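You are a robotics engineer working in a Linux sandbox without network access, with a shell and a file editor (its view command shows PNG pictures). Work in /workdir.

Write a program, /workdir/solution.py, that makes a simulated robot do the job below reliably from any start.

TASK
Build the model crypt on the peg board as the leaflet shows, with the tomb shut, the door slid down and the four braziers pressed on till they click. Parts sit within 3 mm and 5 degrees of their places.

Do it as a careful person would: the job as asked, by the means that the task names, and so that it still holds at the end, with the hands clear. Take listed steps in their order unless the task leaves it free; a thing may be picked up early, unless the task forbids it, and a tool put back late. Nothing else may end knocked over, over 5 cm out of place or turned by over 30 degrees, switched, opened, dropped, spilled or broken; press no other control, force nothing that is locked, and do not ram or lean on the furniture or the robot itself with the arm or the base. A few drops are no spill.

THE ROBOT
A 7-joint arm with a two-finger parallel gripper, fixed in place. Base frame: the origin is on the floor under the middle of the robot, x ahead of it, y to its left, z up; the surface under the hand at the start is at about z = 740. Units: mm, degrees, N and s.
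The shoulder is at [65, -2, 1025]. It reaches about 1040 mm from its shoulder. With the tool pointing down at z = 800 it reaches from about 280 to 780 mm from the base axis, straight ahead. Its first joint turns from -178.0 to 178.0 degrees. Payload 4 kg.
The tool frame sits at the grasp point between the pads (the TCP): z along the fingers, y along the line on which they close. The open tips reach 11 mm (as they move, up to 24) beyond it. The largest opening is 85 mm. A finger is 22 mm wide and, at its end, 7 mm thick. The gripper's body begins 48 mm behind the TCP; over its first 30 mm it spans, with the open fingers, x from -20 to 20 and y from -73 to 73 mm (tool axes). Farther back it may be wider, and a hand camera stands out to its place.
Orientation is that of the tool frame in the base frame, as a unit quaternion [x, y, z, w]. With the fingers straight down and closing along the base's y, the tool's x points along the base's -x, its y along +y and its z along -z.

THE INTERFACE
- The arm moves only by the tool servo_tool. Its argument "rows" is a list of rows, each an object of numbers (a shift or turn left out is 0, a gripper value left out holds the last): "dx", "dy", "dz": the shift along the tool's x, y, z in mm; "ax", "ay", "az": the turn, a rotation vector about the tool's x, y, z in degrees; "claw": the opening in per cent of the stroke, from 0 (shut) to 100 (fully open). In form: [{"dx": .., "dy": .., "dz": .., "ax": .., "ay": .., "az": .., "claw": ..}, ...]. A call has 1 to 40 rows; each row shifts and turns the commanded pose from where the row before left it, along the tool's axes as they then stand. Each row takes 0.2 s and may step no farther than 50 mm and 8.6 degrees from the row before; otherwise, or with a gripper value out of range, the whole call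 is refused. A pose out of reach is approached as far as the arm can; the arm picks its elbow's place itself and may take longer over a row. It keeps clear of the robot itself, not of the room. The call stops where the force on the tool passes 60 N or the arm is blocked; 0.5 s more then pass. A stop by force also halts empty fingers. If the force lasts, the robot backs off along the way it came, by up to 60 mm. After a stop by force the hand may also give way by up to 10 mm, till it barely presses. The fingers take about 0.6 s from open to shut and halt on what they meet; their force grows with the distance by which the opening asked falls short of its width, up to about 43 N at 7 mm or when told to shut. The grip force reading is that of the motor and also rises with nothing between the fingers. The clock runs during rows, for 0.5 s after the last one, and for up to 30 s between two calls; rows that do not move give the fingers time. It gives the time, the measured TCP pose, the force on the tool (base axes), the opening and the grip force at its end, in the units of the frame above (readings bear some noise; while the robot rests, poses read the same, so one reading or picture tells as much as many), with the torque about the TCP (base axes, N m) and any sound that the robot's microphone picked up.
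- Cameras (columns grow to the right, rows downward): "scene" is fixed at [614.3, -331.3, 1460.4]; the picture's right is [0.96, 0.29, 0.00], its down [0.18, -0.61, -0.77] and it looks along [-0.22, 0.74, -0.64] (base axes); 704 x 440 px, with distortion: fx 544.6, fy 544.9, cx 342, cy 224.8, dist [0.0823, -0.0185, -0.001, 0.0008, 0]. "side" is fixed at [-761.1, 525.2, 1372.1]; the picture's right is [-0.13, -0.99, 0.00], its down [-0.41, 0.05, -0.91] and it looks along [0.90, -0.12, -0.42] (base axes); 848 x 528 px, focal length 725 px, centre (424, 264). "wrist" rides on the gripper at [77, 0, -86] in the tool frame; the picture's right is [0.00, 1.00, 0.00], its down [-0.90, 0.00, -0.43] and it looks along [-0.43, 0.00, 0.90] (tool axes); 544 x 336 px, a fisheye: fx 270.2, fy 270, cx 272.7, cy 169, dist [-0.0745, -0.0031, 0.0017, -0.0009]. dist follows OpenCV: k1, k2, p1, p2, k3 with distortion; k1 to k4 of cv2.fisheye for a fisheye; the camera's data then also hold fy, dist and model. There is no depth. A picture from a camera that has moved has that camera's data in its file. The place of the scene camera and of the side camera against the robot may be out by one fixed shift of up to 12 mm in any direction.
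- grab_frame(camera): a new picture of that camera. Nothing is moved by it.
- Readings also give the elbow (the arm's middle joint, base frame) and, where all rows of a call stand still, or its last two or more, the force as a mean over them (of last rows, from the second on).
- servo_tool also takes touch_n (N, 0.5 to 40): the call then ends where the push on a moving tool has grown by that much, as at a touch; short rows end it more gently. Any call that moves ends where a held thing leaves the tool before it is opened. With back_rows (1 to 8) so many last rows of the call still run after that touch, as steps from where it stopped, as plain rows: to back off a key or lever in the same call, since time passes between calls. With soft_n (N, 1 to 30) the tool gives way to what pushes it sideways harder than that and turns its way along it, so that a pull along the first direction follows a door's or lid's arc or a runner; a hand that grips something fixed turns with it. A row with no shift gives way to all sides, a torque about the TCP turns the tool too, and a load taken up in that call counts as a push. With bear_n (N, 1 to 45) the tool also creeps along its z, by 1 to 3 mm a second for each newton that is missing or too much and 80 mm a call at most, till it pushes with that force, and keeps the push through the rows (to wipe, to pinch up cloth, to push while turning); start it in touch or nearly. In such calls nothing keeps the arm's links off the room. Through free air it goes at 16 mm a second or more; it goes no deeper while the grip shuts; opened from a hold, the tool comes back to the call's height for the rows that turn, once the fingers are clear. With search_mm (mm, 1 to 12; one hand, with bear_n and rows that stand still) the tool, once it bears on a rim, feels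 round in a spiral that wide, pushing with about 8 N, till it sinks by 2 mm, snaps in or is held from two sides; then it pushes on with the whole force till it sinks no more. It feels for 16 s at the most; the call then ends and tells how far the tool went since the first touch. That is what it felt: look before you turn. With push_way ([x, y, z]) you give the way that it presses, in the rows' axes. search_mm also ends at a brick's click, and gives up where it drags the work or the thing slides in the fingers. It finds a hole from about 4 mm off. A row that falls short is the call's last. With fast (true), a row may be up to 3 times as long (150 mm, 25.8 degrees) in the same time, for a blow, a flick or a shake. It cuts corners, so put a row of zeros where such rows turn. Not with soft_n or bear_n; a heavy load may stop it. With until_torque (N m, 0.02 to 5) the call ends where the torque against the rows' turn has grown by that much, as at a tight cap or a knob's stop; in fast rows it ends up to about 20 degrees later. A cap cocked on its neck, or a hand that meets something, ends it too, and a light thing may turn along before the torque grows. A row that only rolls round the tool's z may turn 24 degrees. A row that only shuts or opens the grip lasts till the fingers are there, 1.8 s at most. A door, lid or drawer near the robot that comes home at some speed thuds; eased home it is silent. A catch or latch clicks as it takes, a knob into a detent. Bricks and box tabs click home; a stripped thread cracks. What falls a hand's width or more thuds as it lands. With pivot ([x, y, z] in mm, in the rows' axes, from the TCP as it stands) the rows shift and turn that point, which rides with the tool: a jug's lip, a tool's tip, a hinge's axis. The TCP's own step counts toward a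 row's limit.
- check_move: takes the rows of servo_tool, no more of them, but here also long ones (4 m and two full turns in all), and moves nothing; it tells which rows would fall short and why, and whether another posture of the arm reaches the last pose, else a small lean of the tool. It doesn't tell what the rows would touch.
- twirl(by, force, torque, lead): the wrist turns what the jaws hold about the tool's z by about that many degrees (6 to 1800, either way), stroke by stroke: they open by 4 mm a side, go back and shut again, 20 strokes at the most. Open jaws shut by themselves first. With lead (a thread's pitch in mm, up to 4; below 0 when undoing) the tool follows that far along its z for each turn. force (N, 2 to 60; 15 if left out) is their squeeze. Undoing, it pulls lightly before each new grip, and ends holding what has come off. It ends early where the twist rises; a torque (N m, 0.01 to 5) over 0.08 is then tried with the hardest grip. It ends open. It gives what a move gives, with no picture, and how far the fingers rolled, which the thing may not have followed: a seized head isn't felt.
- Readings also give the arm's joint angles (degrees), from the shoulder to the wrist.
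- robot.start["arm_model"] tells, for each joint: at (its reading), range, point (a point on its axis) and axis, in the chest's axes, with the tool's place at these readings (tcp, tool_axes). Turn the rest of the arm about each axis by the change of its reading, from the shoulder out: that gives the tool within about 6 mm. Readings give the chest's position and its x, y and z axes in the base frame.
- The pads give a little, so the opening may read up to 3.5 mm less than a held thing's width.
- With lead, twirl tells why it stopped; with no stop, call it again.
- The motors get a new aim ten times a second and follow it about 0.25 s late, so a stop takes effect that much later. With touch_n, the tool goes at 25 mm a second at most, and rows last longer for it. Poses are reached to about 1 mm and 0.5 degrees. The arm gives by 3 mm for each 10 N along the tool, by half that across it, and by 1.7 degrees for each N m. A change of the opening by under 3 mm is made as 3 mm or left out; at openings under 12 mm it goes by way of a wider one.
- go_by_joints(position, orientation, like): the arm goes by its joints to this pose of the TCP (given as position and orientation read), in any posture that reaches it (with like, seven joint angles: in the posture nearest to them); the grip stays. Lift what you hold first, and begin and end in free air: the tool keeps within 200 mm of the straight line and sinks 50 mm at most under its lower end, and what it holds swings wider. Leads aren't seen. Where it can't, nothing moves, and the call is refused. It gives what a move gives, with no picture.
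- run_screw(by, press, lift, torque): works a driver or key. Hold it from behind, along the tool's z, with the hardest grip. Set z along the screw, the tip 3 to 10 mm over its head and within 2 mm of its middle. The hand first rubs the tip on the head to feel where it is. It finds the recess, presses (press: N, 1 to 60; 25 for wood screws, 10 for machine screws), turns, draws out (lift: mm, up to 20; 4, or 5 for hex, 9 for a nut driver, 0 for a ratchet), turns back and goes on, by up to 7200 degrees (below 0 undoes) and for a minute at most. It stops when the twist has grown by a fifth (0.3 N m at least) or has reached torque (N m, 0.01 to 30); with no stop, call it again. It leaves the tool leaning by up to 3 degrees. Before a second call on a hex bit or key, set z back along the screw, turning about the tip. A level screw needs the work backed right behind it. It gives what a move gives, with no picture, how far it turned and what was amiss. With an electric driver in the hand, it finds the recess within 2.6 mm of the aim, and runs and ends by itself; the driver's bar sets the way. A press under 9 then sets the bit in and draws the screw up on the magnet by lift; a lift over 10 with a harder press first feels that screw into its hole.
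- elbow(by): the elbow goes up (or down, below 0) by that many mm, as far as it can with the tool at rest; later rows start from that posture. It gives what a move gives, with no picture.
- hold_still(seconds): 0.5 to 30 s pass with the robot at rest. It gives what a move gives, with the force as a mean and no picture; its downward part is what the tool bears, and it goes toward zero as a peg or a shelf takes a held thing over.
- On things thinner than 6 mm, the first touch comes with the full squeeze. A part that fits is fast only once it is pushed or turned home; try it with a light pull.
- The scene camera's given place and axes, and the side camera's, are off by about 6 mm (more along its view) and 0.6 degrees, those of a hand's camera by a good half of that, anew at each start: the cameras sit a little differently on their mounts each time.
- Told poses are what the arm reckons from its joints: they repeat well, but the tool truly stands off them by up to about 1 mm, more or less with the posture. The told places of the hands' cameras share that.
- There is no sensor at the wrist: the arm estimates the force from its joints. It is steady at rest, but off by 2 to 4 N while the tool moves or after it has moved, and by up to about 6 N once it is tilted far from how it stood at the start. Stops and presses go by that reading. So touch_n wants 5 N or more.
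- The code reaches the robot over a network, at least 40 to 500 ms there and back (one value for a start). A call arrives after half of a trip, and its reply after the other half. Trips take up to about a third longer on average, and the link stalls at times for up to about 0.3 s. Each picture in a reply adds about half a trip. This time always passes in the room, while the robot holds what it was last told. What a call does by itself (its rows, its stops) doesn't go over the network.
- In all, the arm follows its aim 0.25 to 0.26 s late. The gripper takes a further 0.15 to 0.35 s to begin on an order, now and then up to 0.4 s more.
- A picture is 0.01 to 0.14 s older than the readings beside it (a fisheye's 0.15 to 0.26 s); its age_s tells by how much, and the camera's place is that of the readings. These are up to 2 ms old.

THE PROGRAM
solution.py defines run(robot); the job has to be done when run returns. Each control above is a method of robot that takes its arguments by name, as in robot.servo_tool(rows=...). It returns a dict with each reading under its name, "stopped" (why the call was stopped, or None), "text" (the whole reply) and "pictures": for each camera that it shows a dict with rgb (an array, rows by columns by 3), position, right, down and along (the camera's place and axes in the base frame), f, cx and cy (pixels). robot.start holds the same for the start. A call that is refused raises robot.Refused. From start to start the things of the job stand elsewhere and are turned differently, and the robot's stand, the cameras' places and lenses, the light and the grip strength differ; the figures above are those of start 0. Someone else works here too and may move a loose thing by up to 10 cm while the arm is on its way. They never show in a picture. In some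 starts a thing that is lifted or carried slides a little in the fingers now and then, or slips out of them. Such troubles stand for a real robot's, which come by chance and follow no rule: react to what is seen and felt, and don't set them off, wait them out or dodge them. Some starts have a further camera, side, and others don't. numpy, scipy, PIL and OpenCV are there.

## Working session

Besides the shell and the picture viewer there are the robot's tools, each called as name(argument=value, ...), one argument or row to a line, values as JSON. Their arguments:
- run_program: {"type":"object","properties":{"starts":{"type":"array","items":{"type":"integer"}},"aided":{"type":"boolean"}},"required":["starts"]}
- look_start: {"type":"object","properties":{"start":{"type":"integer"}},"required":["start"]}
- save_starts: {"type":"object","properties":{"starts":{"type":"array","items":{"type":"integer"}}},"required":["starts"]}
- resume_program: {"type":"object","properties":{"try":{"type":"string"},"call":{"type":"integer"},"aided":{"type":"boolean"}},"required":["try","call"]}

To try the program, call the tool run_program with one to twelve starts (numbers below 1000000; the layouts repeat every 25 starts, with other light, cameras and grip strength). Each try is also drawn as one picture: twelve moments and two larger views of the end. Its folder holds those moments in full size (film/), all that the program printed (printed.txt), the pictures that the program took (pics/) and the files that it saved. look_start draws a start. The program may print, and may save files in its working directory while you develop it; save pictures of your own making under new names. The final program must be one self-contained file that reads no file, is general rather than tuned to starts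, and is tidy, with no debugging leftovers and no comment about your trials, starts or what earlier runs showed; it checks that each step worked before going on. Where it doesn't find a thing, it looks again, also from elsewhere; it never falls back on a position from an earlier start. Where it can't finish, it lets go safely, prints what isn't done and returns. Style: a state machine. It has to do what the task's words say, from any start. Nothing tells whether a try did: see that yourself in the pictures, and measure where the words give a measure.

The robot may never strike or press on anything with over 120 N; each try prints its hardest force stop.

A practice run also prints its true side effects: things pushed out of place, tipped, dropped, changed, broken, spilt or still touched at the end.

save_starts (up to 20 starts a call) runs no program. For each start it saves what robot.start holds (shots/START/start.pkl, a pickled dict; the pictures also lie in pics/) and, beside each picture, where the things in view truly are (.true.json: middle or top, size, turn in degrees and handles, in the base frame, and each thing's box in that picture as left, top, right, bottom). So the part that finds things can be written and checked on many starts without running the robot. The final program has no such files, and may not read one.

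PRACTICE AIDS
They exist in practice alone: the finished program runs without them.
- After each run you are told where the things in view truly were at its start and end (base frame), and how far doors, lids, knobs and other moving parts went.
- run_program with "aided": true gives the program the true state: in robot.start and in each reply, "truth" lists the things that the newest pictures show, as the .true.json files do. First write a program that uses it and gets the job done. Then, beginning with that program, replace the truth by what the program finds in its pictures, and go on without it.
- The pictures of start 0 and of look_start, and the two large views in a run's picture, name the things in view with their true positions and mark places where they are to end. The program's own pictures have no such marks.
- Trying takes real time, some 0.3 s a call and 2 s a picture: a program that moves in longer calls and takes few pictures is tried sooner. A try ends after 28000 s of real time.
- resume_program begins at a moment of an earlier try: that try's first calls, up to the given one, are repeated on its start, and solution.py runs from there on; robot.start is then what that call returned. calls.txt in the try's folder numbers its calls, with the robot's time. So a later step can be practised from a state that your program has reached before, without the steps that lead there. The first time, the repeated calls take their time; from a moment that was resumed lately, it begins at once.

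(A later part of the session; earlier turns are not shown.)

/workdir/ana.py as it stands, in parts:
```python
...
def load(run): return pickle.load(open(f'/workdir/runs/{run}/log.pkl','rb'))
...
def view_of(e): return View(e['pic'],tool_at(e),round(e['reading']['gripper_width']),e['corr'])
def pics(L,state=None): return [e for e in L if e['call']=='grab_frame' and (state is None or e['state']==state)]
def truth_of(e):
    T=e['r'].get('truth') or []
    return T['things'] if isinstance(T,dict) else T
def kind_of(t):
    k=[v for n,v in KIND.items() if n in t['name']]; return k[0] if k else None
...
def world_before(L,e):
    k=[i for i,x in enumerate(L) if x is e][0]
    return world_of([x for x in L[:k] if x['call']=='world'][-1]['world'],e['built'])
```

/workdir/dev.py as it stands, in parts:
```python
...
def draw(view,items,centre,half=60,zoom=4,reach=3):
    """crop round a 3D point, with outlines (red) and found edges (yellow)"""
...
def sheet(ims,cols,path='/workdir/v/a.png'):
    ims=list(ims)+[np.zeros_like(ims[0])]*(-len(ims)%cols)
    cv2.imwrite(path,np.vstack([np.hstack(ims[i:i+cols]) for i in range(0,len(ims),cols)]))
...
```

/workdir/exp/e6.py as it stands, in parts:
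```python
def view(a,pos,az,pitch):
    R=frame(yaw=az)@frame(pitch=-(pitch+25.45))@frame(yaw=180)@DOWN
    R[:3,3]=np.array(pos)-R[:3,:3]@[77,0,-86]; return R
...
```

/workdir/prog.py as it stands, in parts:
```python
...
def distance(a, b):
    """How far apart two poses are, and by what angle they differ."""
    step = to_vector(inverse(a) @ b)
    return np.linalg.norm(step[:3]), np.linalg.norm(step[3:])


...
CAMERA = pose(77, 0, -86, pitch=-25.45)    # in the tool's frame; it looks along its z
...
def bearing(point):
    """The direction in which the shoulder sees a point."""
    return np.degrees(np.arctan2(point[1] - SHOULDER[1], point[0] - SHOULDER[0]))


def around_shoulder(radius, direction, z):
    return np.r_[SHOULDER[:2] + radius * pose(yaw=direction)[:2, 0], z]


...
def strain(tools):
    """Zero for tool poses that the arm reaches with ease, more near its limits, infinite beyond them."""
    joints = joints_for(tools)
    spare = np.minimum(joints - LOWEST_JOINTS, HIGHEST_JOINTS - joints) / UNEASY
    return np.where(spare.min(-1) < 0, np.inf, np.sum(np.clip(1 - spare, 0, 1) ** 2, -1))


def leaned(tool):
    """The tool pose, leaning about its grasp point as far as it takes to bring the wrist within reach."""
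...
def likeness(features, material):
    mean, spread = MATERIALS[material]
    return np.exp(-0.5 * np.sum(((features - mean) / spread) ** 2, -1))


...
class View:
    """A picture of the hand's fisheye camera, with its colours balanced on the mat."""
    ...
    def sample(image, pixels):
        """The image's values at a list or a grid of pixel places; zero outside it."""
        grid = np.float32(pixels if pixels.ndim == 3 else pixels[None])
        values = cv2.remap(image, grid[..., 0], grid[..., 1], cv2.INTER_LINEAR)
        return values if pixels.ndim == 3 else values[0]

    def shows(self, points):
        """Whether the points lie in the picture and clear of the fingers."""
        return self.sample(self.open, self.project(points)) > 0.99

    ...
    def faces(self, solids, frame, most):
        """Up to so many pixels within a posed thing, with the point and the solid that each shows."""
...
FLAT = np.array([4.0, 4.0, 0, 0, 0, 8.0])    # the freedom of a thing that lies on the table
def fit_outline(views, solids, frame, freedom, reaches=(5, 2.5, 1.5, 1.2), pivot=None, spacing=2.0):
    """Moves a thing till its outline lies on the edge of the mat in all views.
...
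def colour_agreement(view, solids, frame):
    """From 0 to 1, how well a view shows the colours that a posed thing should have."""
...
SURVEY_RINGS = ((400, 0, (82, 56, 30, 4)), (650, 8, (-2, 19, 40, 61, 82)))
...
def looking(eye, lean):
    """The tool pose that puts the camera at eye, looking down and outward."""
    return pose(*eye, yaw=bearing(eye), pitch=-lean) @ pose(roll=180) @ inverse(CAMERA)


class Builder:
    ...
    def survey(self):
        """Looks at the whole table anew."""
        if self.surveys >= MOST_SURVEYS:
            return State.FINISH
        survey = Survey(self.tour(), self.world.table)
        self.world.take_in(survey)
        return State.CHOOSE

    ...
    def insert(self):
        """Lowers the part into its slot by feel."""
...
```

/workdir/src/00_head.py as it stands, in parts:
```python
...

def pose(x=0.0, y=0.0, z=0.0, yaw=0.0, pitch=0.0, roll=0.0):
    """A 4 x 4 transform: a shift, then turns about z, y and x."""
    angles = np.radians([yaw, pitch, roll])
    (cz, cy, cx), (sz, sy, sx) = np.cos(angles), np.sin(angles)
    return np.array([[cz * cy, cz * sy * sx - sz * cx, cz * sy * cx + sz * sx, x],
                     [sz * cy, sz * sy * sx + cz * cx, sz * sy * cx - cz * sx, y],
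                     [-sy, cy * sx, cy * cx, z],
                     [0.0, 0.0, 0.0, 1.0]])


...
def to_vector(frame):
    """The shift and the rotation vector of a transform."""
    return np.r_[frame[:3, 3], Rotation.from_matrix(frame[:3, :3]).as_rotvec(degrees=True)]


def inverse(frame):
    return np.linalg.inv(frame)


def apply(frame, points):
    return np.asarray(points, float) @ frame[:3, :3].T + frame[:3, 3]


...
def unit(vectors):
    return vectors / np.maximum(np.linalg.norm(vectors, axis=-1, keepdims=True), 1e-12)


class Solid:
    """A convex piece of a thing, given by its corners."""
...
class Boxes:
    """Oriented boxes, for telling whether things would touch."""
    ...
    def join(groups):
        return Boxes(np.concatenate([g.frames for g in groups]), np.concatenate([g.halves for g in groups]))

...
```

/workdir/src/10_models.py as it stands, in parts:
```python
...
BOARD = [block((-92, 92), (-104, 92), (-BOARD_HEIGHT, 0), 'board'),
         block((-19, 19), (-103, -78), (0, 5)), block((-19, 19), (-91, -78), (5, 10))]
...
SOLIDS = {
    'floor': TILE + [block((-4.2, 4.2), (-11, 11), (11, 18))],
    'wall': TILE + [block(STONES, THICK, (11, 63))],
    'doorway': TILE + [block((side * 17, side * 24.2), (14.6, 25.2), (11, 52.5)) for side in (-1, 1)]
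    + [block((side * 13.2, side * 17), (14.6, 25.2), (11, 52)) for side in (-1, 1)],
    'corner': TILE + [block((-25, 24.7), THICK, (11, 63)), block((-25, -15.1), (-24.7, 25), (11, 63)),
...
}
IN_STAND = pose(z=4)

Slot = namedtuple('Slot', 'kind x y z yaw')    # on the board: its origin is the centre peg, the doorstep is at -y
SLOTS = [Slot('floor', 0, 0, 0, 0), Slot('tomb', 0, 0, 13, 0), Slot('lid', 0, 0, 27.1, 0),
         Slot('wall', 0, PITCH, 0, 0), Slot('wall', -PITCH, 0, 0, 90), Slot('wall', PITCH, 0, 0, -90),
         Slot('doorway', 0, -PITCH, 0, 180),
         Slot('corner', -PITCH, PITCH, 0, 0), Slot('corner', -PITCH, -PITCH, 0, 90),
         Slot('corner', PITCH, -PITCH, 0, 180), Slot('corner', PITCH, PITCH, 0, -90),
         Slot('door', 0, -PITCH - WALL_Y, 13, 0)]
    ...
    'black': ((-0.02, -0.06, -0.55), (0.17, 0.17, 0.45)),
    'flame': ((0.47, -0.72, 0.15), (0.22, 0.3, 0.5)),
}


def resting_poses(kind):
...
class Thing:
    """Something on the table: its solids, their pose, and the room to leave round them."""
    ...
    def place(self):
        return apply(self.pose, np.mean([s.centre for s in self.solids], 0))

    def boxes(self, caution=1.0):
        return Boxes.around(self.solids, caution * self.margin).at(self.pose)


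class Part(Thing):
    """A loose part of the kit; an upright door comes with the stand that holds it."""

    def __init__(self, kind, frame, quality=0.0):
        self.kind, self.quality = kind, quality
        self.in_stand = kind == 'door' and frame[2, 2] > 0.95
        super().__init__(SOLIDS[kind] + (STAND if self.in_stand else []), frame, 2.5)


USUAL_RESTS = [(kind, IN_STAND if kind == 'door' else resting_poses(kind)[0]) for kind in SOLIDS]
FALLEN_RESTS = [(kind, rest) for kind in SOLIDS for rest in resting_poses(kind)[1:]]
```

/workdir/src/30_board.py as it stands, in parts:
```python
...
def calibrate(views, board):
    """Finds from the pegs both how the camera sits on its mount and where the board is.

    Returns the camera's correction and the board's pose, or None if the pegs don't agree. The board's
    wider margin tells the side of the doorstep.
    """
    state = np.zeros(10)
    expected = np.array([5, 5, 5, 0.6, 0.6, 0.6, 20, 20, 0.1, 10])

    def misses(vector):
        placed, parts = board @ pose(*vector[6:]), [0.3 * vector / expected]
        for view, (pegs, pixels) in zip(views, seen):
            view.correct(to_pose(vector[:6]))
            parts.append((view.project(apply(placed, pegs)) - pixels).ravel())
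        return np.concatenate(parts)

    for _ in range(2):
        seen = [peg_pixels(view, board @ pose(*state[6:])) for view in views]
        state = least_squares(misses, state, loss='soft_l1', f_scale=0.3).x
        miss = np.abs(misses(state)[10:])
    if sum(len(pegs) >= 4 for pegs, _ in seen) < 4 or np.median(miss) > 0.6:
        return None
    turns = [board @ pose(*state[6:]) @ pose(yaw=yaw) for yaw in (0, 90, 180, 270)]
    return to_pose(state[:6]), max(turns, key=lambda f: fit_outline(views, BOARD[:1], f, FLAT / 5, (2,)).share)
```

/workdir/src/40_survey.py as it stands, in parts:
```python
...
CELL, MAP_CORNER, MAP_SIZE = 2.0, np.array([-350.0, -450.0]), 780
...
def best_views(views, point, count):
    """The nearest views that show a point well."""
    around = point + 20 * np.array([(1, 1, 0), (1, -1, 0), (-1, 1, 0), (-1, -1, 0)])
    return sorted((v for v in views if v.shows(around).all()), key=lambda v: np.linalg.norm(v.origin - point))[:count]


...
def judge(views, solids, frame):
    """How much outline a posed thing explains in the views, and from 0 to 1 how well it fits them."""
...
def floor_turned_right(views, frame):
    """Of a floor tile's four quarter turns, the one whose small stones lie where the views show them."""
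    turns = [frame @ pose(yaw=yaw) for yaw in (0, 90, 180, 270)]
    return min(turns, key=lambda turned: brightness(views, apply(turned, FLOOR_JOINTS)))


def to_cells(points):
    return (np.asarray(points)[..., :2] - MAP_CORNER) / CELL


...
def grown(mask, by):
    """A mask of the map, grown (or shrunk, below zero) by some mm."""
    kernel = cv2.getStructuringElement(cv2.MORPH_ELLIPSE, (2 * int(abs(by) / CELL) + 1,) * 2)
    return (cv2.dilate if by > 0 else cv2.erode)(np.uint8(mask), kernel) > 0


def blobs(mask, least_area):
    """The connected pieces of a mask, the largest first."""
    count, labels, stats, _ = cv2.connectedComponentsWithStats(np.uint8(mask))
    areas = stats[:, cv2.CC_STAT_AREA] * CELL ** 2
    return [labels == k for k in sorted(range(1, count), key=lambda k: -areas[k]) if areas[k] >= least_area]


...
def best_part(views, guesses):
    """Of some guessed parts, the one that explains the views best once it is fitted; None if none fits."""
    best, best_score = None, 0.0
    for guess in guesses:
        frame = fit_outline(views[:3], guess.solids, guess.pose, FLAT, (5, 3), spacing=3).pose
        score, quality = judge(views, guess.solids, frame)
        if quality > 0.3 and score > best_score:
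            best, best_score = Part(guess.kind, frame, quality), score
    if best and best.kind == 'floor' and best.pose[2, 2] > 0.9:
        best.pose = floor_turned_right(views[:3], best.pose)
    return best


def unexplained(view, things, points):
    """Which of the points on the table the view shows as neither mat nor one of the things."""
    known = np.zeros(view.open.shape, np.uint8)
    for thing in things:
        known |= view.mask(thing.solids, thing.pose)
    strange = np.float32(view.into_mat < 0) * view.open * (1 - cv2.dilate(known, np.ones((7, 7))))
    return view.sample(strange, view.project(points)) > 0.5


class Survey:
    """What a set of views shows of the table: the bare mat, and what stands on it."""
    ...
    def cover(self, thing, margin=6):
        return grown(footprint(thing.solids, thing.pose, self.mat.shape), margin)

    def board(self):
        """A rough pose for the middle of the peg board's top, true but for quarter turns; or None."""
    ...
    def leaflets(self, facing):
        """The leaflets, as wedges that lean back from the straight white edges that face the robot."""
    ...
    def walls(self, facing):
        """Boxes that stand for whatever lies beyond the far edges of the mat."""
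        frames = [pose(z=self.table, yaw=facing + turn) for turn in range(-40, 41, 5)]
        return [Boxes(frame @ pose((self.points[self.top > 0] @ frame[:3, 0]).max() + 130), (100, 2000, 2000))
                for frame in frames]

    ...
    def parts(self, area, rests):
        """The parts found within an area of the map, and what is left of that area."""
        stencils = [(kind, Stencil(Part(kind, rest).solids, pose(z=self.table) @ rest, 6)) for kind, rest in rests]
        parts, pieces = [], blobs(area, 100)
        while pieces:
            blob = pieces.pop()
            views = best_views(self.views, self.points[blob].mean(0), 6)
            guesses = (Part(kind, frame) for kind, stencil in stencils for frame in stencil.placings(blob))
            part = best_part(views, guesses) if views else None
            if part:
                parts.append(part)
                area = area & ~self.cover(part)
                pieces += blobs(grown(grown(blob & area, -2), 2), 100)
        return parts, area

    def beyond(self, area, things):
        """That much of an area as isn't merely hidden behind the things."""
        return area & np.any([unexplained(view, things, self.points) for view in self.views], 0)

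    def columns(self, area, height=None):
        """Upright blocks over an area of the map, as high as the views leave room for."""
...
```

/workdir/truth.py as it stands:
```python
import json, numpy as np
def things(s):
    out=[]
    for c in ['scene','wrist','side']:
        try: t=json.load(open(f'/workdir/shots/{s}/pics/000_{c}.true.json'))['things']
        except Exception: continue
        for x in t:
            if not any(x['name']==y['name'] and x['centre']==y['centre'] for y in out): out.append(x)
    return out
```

```bash
cd /workdir && cp -r src src_v1
python - <<'E'
def sub(p,a,b):
    s=open(p).read(); assert s.count(a)==1,(p,a,s.count(a)); open(p,'w').write(s.replace(a,b))
p='/workdir/src/10_models.py'
sub(p,'''    """A loose part of the kit; an upright door comes with the stand that holds it."""

    def __init__(self, kind, frame, quality=0.0):
        self.kind, self.quality = kind, quality
''','''    """A loose part of the kit, with the views that it was found in. An upright door comes with its stand."""

    def __init__(self, kind, frame, quality=0.0, views=()):
        self.kind, self.quality, self.views = kind, quality, list(views)
''')
sub(p,'''IN_STAND = pose(z=4)
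''','''TILES = ('floor', 'wall', 'doorway', 'corner')
IN_STAND = pose(z=4)
''')
p='/workdir/src/40_survey.py'
sub(p,"best, best_score = Part(guess.kind, frame, quality), score","best, best_score = Part(guess.kind, frame, quality, views), score")
sub(p,'''def unexplained(view, things, points):''','''def seen_closely(view, part, kinds):
    """A part as a close view shows it, or None. A standing tile's kind and quarter turn are judged anew."""
    seen = best_part([view], [part])
    if seen and part.views and part.kind in TILES and part.pose[2, 2] > 0.99:
        guesses = [Part(kind, seen.pose @ pose(yaw=yaw)) for kind in TILES if kind in kinds for yaw in QUARTERS]
        seen = best_part([view], [max(guesses, key=lambda guess: judge([view] * 3 + part.views, guess.solids,
                                                                       guess.pose)[0])])
    return seen and Part(seen.kind, seen.pose)


def unexplained(view, things, points):''')
sub(p,"turns = [frame @ pose(yaw=yaw) for yaw in (0, 90, 180, 270)]","turns = [frame @ pose(yaw=yaw) for yaw in QUARTERS]")
sub(p,'''        """The parts found within an area of the map, and what is left of that area."""''','''        """The parts found within an area of the map, the surest first."""''')
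sub(p,'''                area = area & ~self.cover(part)
                pieces += blobs(grown(grown(blob & area, -2), 2), 100)
        return parts, area
''','''                area = area & ~self.cover(part)
                pieces += blobs(grown(grown(blob & area, -2), 2), 100)
        return sorted(parts, key=lambda part: -part.quality)
''')
sub(p,"parts, pieces = [], blobs(area, 100)","parts, pieces = [], blobs(area, 100) if rests else []")
sub('/workdir/src/30_board.py',"for yaw in (0, 90, 180, 270)]","for yaw in QUARTERS]")
sub('/workdir/src/00_head.py','''def pose(x=0.0''','''QUARTERS = (0, 90, 180, 270)


def pose(x=0.0''')
E
cat > src/45_world.py <<'E'
class World:
    """All that is known of the table: the crypt so far, the loose parts, and whatever is in the way."""

    def __init__(self, table):
        self.table, self.board = table, None
        self.built, self.loose, self.leaflets, self.clutter, self.walls = {}, [], [], [], []
        self.bare = np.zeros((MAP_SIZE, MAP_SIZE), bool)
        self.upset = False    # whether anything may have fallen over

    def crypt(self):
        if self.board is None:
            return []
        return [Thing(BOARD, self.board, 0)] + [Thing(SOLIDS[slot.kind], self.board @ frame, 0)
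                                                for slot, frame in self.built.items()]

    def crypt_solids(self):
        """The solids of the board and of all that is built on it, in the board's frame."""
        return BOARD + [Solid(apply(frame, solid.corners), solid.material)
                        for slot, frame in self.built.items() for solid in SOLIDS[slot.kind]]

    def things(self, but=()):
        return [t for t in self.crypt() + self.loose + self.leaflets + self.clutter if t not in but]

    def obstacles(self, but=(), floor=-20.0, caution=1.0):
        """Boxes round all things but some, round the table up to some height above it, and behind the table."""
        table = Boxes(pose(z=self.table + floor - 100), (2000, 2000, 100))
        return Boxes.join([table] + self.walls + [thing.boxes(caution) for thing in self.things(but)])

    def needed(self):
        """How many parts of each kind are still to be built in."""
        return Counter(slot.kind for slot in SLOTS if slot not in self.built)

    def missing(self):
        """How many of those haven't been found."""
        return self.needed() - Counter(part.kind for part in self.loose)

    def follow_board(self, views):
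        """Follows the small shifts of the board; tells whether the views show it about where it was."""
        fit = fit_outline(views, self.crypt_solids(), self.board, (1.5, 1.5, 2, 0, 0, 0.5), (4, 2, 1.2), spacing=4)
        if fit.share > 0.8:
            self.board = pose(z=self.board[2, 3] - fit.pose[2, 3]) @ fit.pose
        return fit.share > 0.55

    def find_moved_board(self, survey):
        """Looks for the board anew after it has been pushed away."""
        rough = survey.board()
        if rough is not None:
            views, solids = best_views(survey.views, rough[:3, 3], 4), self.crypt_solids()
            fit = max((fit_outline(views, solids, rough @ pose(yaw=yaw), FLAT * 2, (14, 8, 4, 2, 1.2), spacing=4)
                       for yaw in QUARTERS), key=lambda fit: fit.share)
            if fit.share > 0.55:
                self.board = fit.pose

    def presence(self, views):
        """For each slot that has been filled, from 0 to 1 how plainly the views show its part there."""
        solids = self.crypt_solids()
        owners = [None] * len(BOARD) + [slot for slot in self.built for _ in SOLIDS[slot.kind]]
        shown = [(view, *view.faces(solids, self.board, 12000)[::2]) for view in views]
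        colours = np.concatenate([view.colour[pixels[:, 1], pixels[:, 0]] for view, pixels, _ in shown])
        mat = np.concatenate([view.into_mat[pixels[:, 1], pixels[:, 0]] > 1 for view, pixels, _ in shown])
        numbers = np.concatenate([number for _, _, number in shown])
        presence = {}
        for slot in self.built:
            material = TELLING_MATERIALS.get(slot.kind, 'stone')
            own = np.isin(numbers, [k for k, solid in enumerate(solids)
                                    if owners[k] == slot and solid.material == material])
            presence[slot] = np.mean(likeness(colours[own], material) - 4 * mat[own]) if own.sum() > 20 else 1.0
        return presence

    def take_in(self, survey):
        """Replaces what was known of the loose things by what a survey shows."""
        self.leaflets = survey.leaflets(bearing(self.board[:3, 3])) or self.leaflets
        card = survey.card()
        area = survey.taken & ~card
        for thing in self.leaflets + self.crypt()[:1]:
            area &= ~survey.cover(thing)
        self.loose, self.clutter = [], []
        for rests in (USUAL_RESTS + FALLEN_RESTS * self.upset, USUAL_RESTS + FALLEN_RESTS):
            area = survey.beyond(area, self.things())
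            for part in survey.parts(area, [(kind, rest) for kind, rest in rests if kind in self.missing()]):
                if part.kind in self.missing():
                    self.loose.append(part)
                    area &= ~survey.cover(part)
        area = grown(grown(survey.beyond(area, self.things()), -2), 2)
        self.clutter = survey.columns(area) + survey.columns(card, 6)
        self.walls = survey.walls(bearing(self.board[:3, 3]))
        self.bare = survey.mat & grown(survey.top, -6)
        for part in self.loose:
            self.bare |= survey.cover(part)

    def disturbed(self, view, place):
        """Whether the view shows something new on the mat near a place."""
        axis = np.arange(-130, 131, CELL)
        x, y = np.meshgrid(place[0] + axis, place[1] + axis)
        points = np.stack([x, y, np.full_like(x, self.table)], -1)
        bare = View.sample(np.float32(grown(self.bare, -4)), to_cells(points)) > 0.99
        bare &= unit(view.origin - points)[..., 2] > 0.55
        return bool(blobs(grown(bare & unexplained(view, self.things(), points), -2), 100))


E
python - <<'E'
def sub(p,a,b):
    s=open(p).read(); assert s.count(a)==1,(p,a,s.count(a)); open(p,'w').write(s.replace(a,b))
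sub('/workdir/src/10_models.py','''    'flame': ((0.47, -0.72, 0.15), (0.22, 0.3, 0.5)),
}
''','''    'flame': ((0.47, -0.72, 0.15), (0.22, 0.3, 0.5)),
}
TELLING_MATERIALS = {'tomb': 'cream', 'lid': 'gold', 'door': 'plank', 'brazier': 'flame'}
''')
E
cat > /tmp/d1.py <<'E'
import sys; sys.path.insert(0,'/workdir')
from ana import *
# all later surveys of the logged runs: board re-finding, presence, take_in with all rests
def surveys(L):
    out=[];cur=[]
    for e in L:
        if e['call']=='grab_frame' and e['state']=='survey': cur.append(e)
        if e['call']=='world' and cur: out.append(cur); cur=[]
    return out
for run,pick in (('014_start1',[0,1,2,4,5,6,7]),('014_start3',[0,1]),('014_start7',[0])):
    L=load(run); SS=surveys(L)
    for k in pick:
        if k>=len(SS): continue
        P=SS[k]; e=P[0]; V=[view_of(x) for x in P]; W=world_before(L,e); S=Survey(V,W.table); B=W.board.copy()
        ok=W.follow_board(best_views(V,B[:3,3],4)); d0=to_vector(inverse(B)@W.board)[[0,1,5]]
        W.board=B@pose(40,20,yaw=10); bad=W.follow_board(best_views(V,B[:3,3],4)); W.find_moved_board(S); d1=to_vector(inverse(B)@W.board)[[0,1,5]]; W.board=B
        W.upset=True; t=time.time(); W.take_in(S); t=time.time()-t
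        T=[x for x in truth_of(P[2])+truth_of(P[6])+truth_of(P[0])+truth_of(P[8]) if kind_of(x)]; o=[]
        for p in W.loose:
            x=min(T,key=lambda x:np.linalg.norm(x['centre'][:2]-p.place[:2])); tilt=np.degrees(np.arccos(np.clip(p.pose[2,2],-1,1)))
            if np.linalg.norm(x['centre'][:2]-p.place[:2])>30 and p.kind=='brazier': continue
            if kind_of(x)!=p.kind or abs(x['tilt']-tilt)>8 or (x['tilt']>20 and p.kind!='brazier'): o.append(f"{p.kind} {tilt:.0f} q{p.quality:.2f} ({kind_of(x)} {x['tilt']})")
        print(run,e['n'],'built',len(W.built),ok,d0.round(1),bad,d1.round(1),'t %.0f'%t,dict(W.missing()),o)
        real=dict(W.built); W.built={s:real.get(s,pose(s.x,s.y,s.z,s.yaw)) for s in SLOTS}
        if len(real)>6:
            pr=W.presence(best_views(V,B[:3,3],5)); print('    ',' '.join(f"{s.kind[:2]}{'+' if s in real else '-'}{pr[s]:.2f}" for s in SLOTS))
E
time python /tmp/d1.py
```

```text
014_start1 58 built 0 True [ 0.2  0.6 -0. ] False [  0.3 -11.4 179.9] t 131 {'wall': 1} ['corner 0 q0.80 (wall 0)']
014_start1 103 built 0 True [ 0.1  0.5 -0. ] False [  0.2 -11.5 179.9] t 120 {} []
014_start1 128 built 0 True [0.2 0.5 0. ] False [0.3 0.6 0. ] t 128 {} []
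014_start1 340 built 8 True [ 0.4  0.7 -0.1] False [ 0.4  0.8 -0.1] t 20 {} []
     fl+0.84 to+0.50 li+0.67 wa+0.83 wa+0.74 wa+0.79 do+0.75 co+0.72 co-0.42 co--0.33 co--0.39 do-0.06 br--0.29 br--0.67 br--2.01 br--0.11
014_start1 484 built 13 True [ 0.6  0.6 -0.2] False [ 0.5  0.6 -0.2] t 6 {} []
     fl+0.80 to+0.33 li+0.66 wa+0.81 wa+0.71 wa+0.76 do+0.72 co+0.71 co+0.67 co+0.74 co+0.71 do+0.57 br+0.54 br--1.16 br--1.60 br-0.01
014_start1 549 built 14 True [-0.  0. -0.] False [0.5 0.6 0.1] t 5 {} []
     fl+0.83 to+0.34 li+0.62 wa+0.81 wa+0.67 wa+0.74 do+0.72 co+0.67 co+0.67 co+0.74 co+0.69 do+0.62 br+0.56 br+0.56 br--1.63 br-0.01
014_start3 219 built 8 True [ 0.2  0.2 -0. ] False [ 0.2  0.1 -0. ] t 28 {'brazier': 1} ['corner 90 q0.45 (corner 90)']
     fl+0.82 to+0.55 li+0.74 wa+0.81 wa+0.79 wa+0.80 do+0.78 co+0.74 co-0.29 co--0.05 co--0.82 do-0.05 br--0.95 br--0.96 br--1.83 br--4.00
014_start3 443 built 15 True [0.2 0.1 0.1] False [0.3 0.1 0.1] t 6 {'brazier': 1} []
     fl+0.77 to+0.31 li+0.73 wa+0.74 wa+0.75 wa+0.78 do+0.64 co+0.71 co+0.69 co+0.75 co+0.71 do+0.60 br+0.62 br+0.67 br+0.60 br--1.62
014_start7 369 built 15 True [-0.5 -0.4 -0. ] False [-0.5 -0.5 -0. ] t 4 {} []
     fl+0.78 to+0.37 li+0.74 wa+0.81 wa+0.79 wa+0.77 do+0.72 co+0.77 co+0.75 co+0.77 co+0.73 do+0.57 br+0.64 br+0.65 br+0.60 br--1.83
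real	8m1.825s
user	7m58.312s
sys	0m11.790s
```

```bash
cd /workdir && cat >> ana.py <<'E'
def surveys(L):
    out=[];cur=[]
    for e in L:
        if e['call']=='grab_frame' and e['state']=='survey': cur.append(e)
        if e['call']=='world' and cur: out.append(cur); cur=[]
    return out
def merge_truth(P):
    out=[]
    for e in P:
        for x in truth_of(e):
            if kind_of(x) and not any(x['name']==y['name'] and np.linalg.norm(np.subtract(x['centre'],y['centre']))<8 for y in out): out.append(x)
    return out
E
cat > /tmp/d2.py <<'E'
import sys; sys.path.insert(0,'/workdir')
from ana import *
L=load('014_start1'); SS=surveys(L); print([P[0]['n'] for P in SS])
P=SS[0]; e=P[0]; V=[view_of(x) for x in P]; W=world_before(L,e); S=Survey(V,W.table); W.take_in(S)
for x in merge_truth(P):
    p=min(W.loose,key=lambda p:np.linalg.norm(x['centre'][:2]-p.place[:2])); d=np.linalg.norm(x['centre'][:2]-p.place[:2])
    if d>20 or p.kind!=kind_of(x):
        print(x,p.kind,d,p.quality); c=np.array(x['centre'],float); F=pose(*c[:2],740,x['yaw'])
        bv=best_views(V,c,6); print(judge(bv,SOLIDS[kind_of(x)],fit_outline(bv[:3],SOLIDS[kind_of(x)],F,FLAT).pose))
        ims=[draw(v,[(SOLIDS[kind_of(x)],F)],c,80,3) for v in bv]
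        cc=np.int32(to_cells(c)); m=np.uint8(S.taken*120+(S.top>0)*60)[cc[1]-50:cc[1]+50,cc[0]-50:cc[0]+50]
        ims.append(cv2.cvtColor(cv2.resize(m[::-1],(300,300)),cv2.COLOR_GRAY2BGR))
        sheet(ims,4)
E
time python /tmp/d2.py
```

```text
[58, 103, 128, 177, 340, 484, 549]
{'name': 'crypt wall tile', 'centre': [375.0, 234.0, 771.0], 'size': [51.0, 51.0, 63.0], 'yaw': -166.0, 'tilt': 0, 'foot_top_z': [740.0, 803.0]} corner 12.925179413000649 0.7983862644362334
(np.float64(156.54995467499208), np.float64(0.7489641075249238))
{'name': 'crypt corner tile', 'centre': [554.0, 606.0, 777.0], 'size': [51.0, 51.0, 74.0], 'yaw': 120.0, 'tilt': 0, 'foot_top_z': [740.0, 814.0]} tomb 117.44501069215403 0.6689636808503322
(np.float64(735.9773964834375), np.float64(0.5276738434331072))
real	0m24.484s
user	0m24.499s
sys	0m0.987s
```

View /workdir/v/a.png

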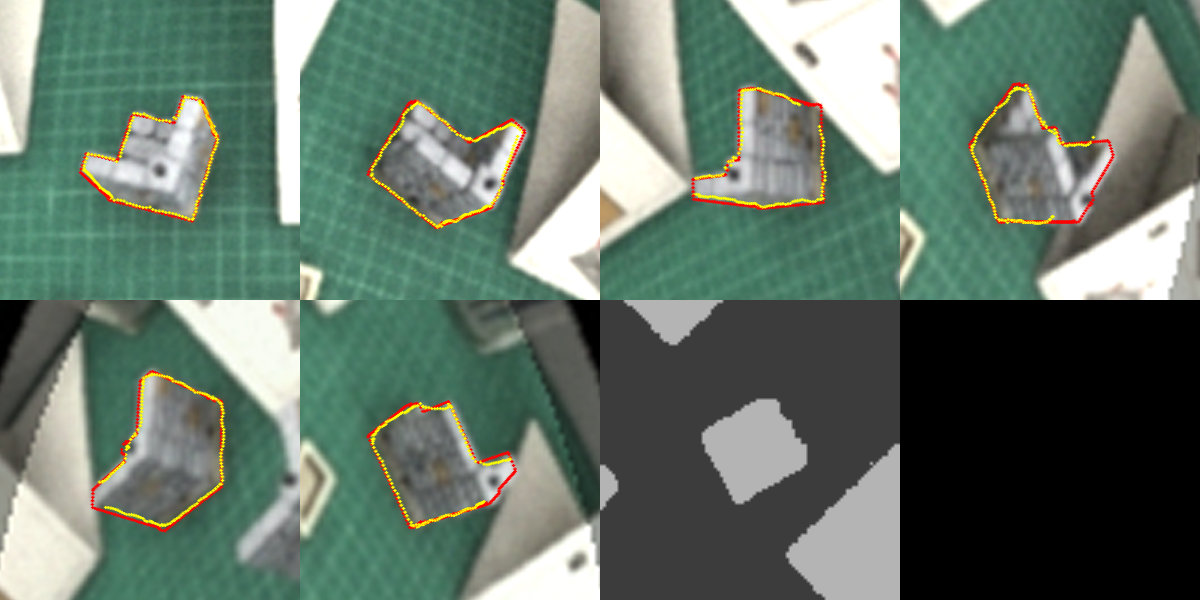

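```bash
cd /workdir && cat > /tmp/d3.py <<'E'
import sys; sys.path.insert(0,'/workdir')
from ana import *
e=pics(load('014_start9'))[0]   # a narrow lens
print(e['pic']['f'])
from truth import things
pts=np.array([[*t['centre'][:2],745] for s in range(25) for t in things(s) if kind_of(t)],float)
def cover(rings,out,side):
    V=[]
    for r,lean,bs in rings:
        for b in bs:
            T=leaned(looking(around_shoulder(r+out,b+side,740+415),lean)); C=T@CAMERA
            assert np.isfinite(strain(T)),(r,out)
            pic=dict(e['pic'],position=C[:3,3],right=T[:3,:3]@[0,1,0],down=T[:3,:3]@[-0.903,0,-0.43],along=C[:3,2])
            V.append(View(pic,T,85,np.eye(4)))
    n=[];sp=[]
    for p in pts:
        bv=[v for v in best_views(V,p,6) if unit(v.origin-p)[2]>0.6]; n.append(len(bv))
    return np.bincount(n,minlength=7)
for rings in [SURVEY_RINGS,((330,0,(82,56,30,4)),(620,8,(-2,19,40,61,82))),((330,0,(78,42,6)),(500,4,(-2,26,54,82)),(680,8,(80,60,40,20,0))),((320,0,(82,56,30,4)),(490,0,(8,30,52,74)),(670,8,(82,61,40,19,-2)))]:
    print(rings); print('   ',*[cover(rings,o,s) for o,s in ((0,0),(30,8),(-30,-8))])
E
time python /tmp/d3.py
```

```text
270.2
((400, 0, (82, 56, 30, 4)), (650, 8, (-2, 19, 40, 61, 82)))
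    [  0  15  29  78 107  95  51] [  0  28  53  64 128  69  33] [  0   3  25  56 107 110  74]
((330, 0, (82, 56, 30, 4)), (620, 8, (-2, 19, 40, 61, 82)))
    [  0   1  10  73 132 115  44] [  0   2  22  99 134  90  28] [  0   0   2  62 127 131  53]
((330, 0, (78, 42, 6)), (500, 4, (-2, 26, 54, 82)), (680, 8, (80, 60, 40, 20, 0)))
    [  0   4   2  30 103  69 167] [  0  13   6  46 109  61 140] [  0   1   1  21  77  73 202]
((320, 0, (82, 56, 30, 4)), (490, 0, (8, 30, 52, 74)), (670, 8, (82, 61, 40, 19, -2)))
    [  0   0   0   5  28  80 262] [  0   0   3  10  52  83 227] [  0   0   0   5  26  52 292]
real	0m3.775s
user	0m3.702s
sys	0m0.264s
```

```bash
cd /workdir && python - <<'E'
def sub(p,a,b):
    s=open(p).read(); assert s.count(a)==1,(p,a,s.count(a)); open(p,'w').write(s.replace(a,b))
p='/workdir/src/45_world.py'
sub(p,'''        self.upset = False    # whether anything may have fallen over
''','')
sub(p,'''        for rests in (USUAL_RESTS + FALLEN_RESTS * self.upset, USUAL_RESTS + FALLEN_RESTS):
''','''        for rests, least_quality in ((USUAL_RESTS, 0.5), (USUAL_RESTS + FALLEN_RESTS, 0.2)):
''')
sub(p,"if part.kind in self.missing():","if part.kind in self.missing() and part.quality > least_quality:")
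sub(p,'''            views, solids = best_views(survey.views, rough[:3, 3], 4), self.crypt_solids()
            fit = max((fit_outline(views, solids, rough @ pose(yaw=yaw), FLAT * 2, (14, 8, 4, 2, 1.2), spacing=4)
                       for yaw in QUARTERS), key=lambda fit: fit.share)
''','''            rough = min((rough @ pose(yaw=yaw) for yaw in QUARTERS), key=lambda frame: distance(frame, self.board)[1])
            fit = fit_outline(best_views(survey.views, rough[:3, 3], 4), self.crypt_solids(), rough, 2 * FLAT,
                              (14, 8, 4, 2, 1.2), spacing=4)
''')
p='/workdir/src/40_survey.py'
sub(p,"if quality > 0.3 and score > best_score:","if quality > 0.2 and score > best_score:")
E
cat > /tmp/d4.py <<'E'
import sys; sys.path.insert(0,'/workdir')
from ana import *
D=pickle.load(open('/workdir/surveys.pkl','rb')); names=list(D)[int(sys.argv[1])::2]
for name in names:
    d=D[name]; V=[View(c,T,w,d['corr']) for c,T,w in d['raw']]
    W=World(d['board'][2,3]-14); W.board=d['board']; S=Survey(V,W.table); t=time.time(); W.take_in(S); t=time.time()-t; o=[]
    for p in W.loose:
        k,Q=min(d['truth'],key=lambda t:np.linalg.norm(t[1][:2,3]-p.pose[:2,3])); dd,a=distance(Q,p.pose)
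        if k in('tomb','lid','door'): a=min(a,180-a)
        if not(k==p.kind and dd<3.5 and a<10) and not(p.kind=='brazier' and dd>30): o.append(f'{p.kind}{p.quality:.2f}({k} {dd:.0f} {a:.0f})')
    low=[f'{p.kind[:5]}{p.quality:.2f}' for p in W.loose if p.quality<0.5]
    area=S.taken&~S.card()
    for th in W.leaflets+W.crypt()+W.loose: area&=~S.cover(th)
    area=S.beyond(area,W.leaflets+W.crypt()+W.loose)
    fp=S.parts(area,USUAL_RESTS+FALLEN_RESTS)
    print(name,'t%.0f'%t,dict(W.missing()),'wrong',o,'low',*low,'| false',*[f'{p.kind[:5]}{p.quality:.2f}' for p in fp],flush=True)
E
(python /tmp/d4.py 0 > /tmp/o0 2>&1 & python /tmp/d4.py 1 > /tmp/o1 2>&1; wait); cat /tmp/o0 /tmp/o1
```

```text
011_1 t32 {} wrong [] low brazi0.47 corne0.46 brazi0.46 brazi0.41 | false
011_3 t33 {} wrong ['brazier0.41(brazier 4 1)'] low doorw0.50 brazi0.47 brazi0.41 brazi0.39 brazi0.35 | false
011_8 t40 {} wrong [] low wall0.50 corne0.47 corne0.44 brazi0.38 brazi0.31 | false
011_20 t32 {} wrong [] low brazi0.48 corne0.46 brazi0.44 brazi0.37 | false
013_start0 t28 {} wrong ['brazier0.34(brazier 4 2)'] low wall0.43 brazi0.40 brazi0.34 | false
014_start10 t24 {} wrong [] low brazi0.41 brazi0.36 | false door0.22
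014_start4 t31 {} wrong [] low corne0.46 brazi0.40 brazi0.37 | false
014_start7 t28 {} wrong [] low brazi0.28 | false
014_start9 t43 {} wrong ['brazier0.46(brazier 4 3)'] low brazi0.48 brazi0.46 brazi0.37 doorw0.27 | false door0.21
011_2 t38 {} wrong [] low lid0.46 brazi0.45 brazi0.38 doorw0.36 brazi0.33 | false brazi0.21
011_5 t37 {} wrong [] low brazi0.48 corne0.47 brazi0.47 brazi0.34 | false
011_11 t34 {} wrong [] low corne0.45 brazi0.44 brazi0.40 brazi0.27 | false
011_21 t39 {} wrong [] low wall0.49 brazi0.49 corne0.47 brazi0.46 brazi0.44 brazi0.31 | false brazi0.26 door0.21
014_start1 t36 {} wrong [] low corne0.49 brazi0.44 brazi0.42 brazi0.36 | false
014_start3 t27 {} wrong [] low brazi0.48 brazi0.48 brazi0.45 brazi0.43 | false
014_start6 t50 {} wrong [] low wall0.50 lid0.49 doorw0.46 brazi0.44 brazi0.44 | false
014_start8 t40 {} wrong [] low brazi0.49 brazi0.49 corne0.47 corne0.44 brazi0.38 brazi0.38 | false
```

```bash
cd /workdir && cat > /tmp/d5.py <<'E'
import sys; sys.path.insert(0,'/workdir')
from ana import *
ims=[]
for run in ('014_start3','014_start4','014_start6'):
    L=load(run); P=pics(L)
    for a,b in list(zip(P,P[1:])):
        if a['state']=='approach' and b['state']=='grip' and a['kind']=='brazier' and len(ims)<24:
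            F=b['part']; c=apply(F,[0,0,14.5]); va=view_of(a)
            ims+=[draw(va,[(SOLIDS['brazier'],F)],c,24,2),draw(view_of(b),[(SOLIDS['brazier'],F)],c,24,2)]
            print(round(judge([va],SOLIDS['brazier'],F)[1],2),round(colour_agreement(va,SOLIDS['brazier'],F),2),end=' | ')
sheet(ims,6)
E
python /tmp/d5.py
```

```text
0.55 0.63 | 0.54 0.73 | 0.64 0.8 | 0.6 0.7 | 0.55 0.67 | 0.53 0.7 | 0.62 0.74 | 0.53 0.65 | 0.6 0.66 | 0.61 0.73 | 0.52 0.62 | 0.55 0.76 | 
```

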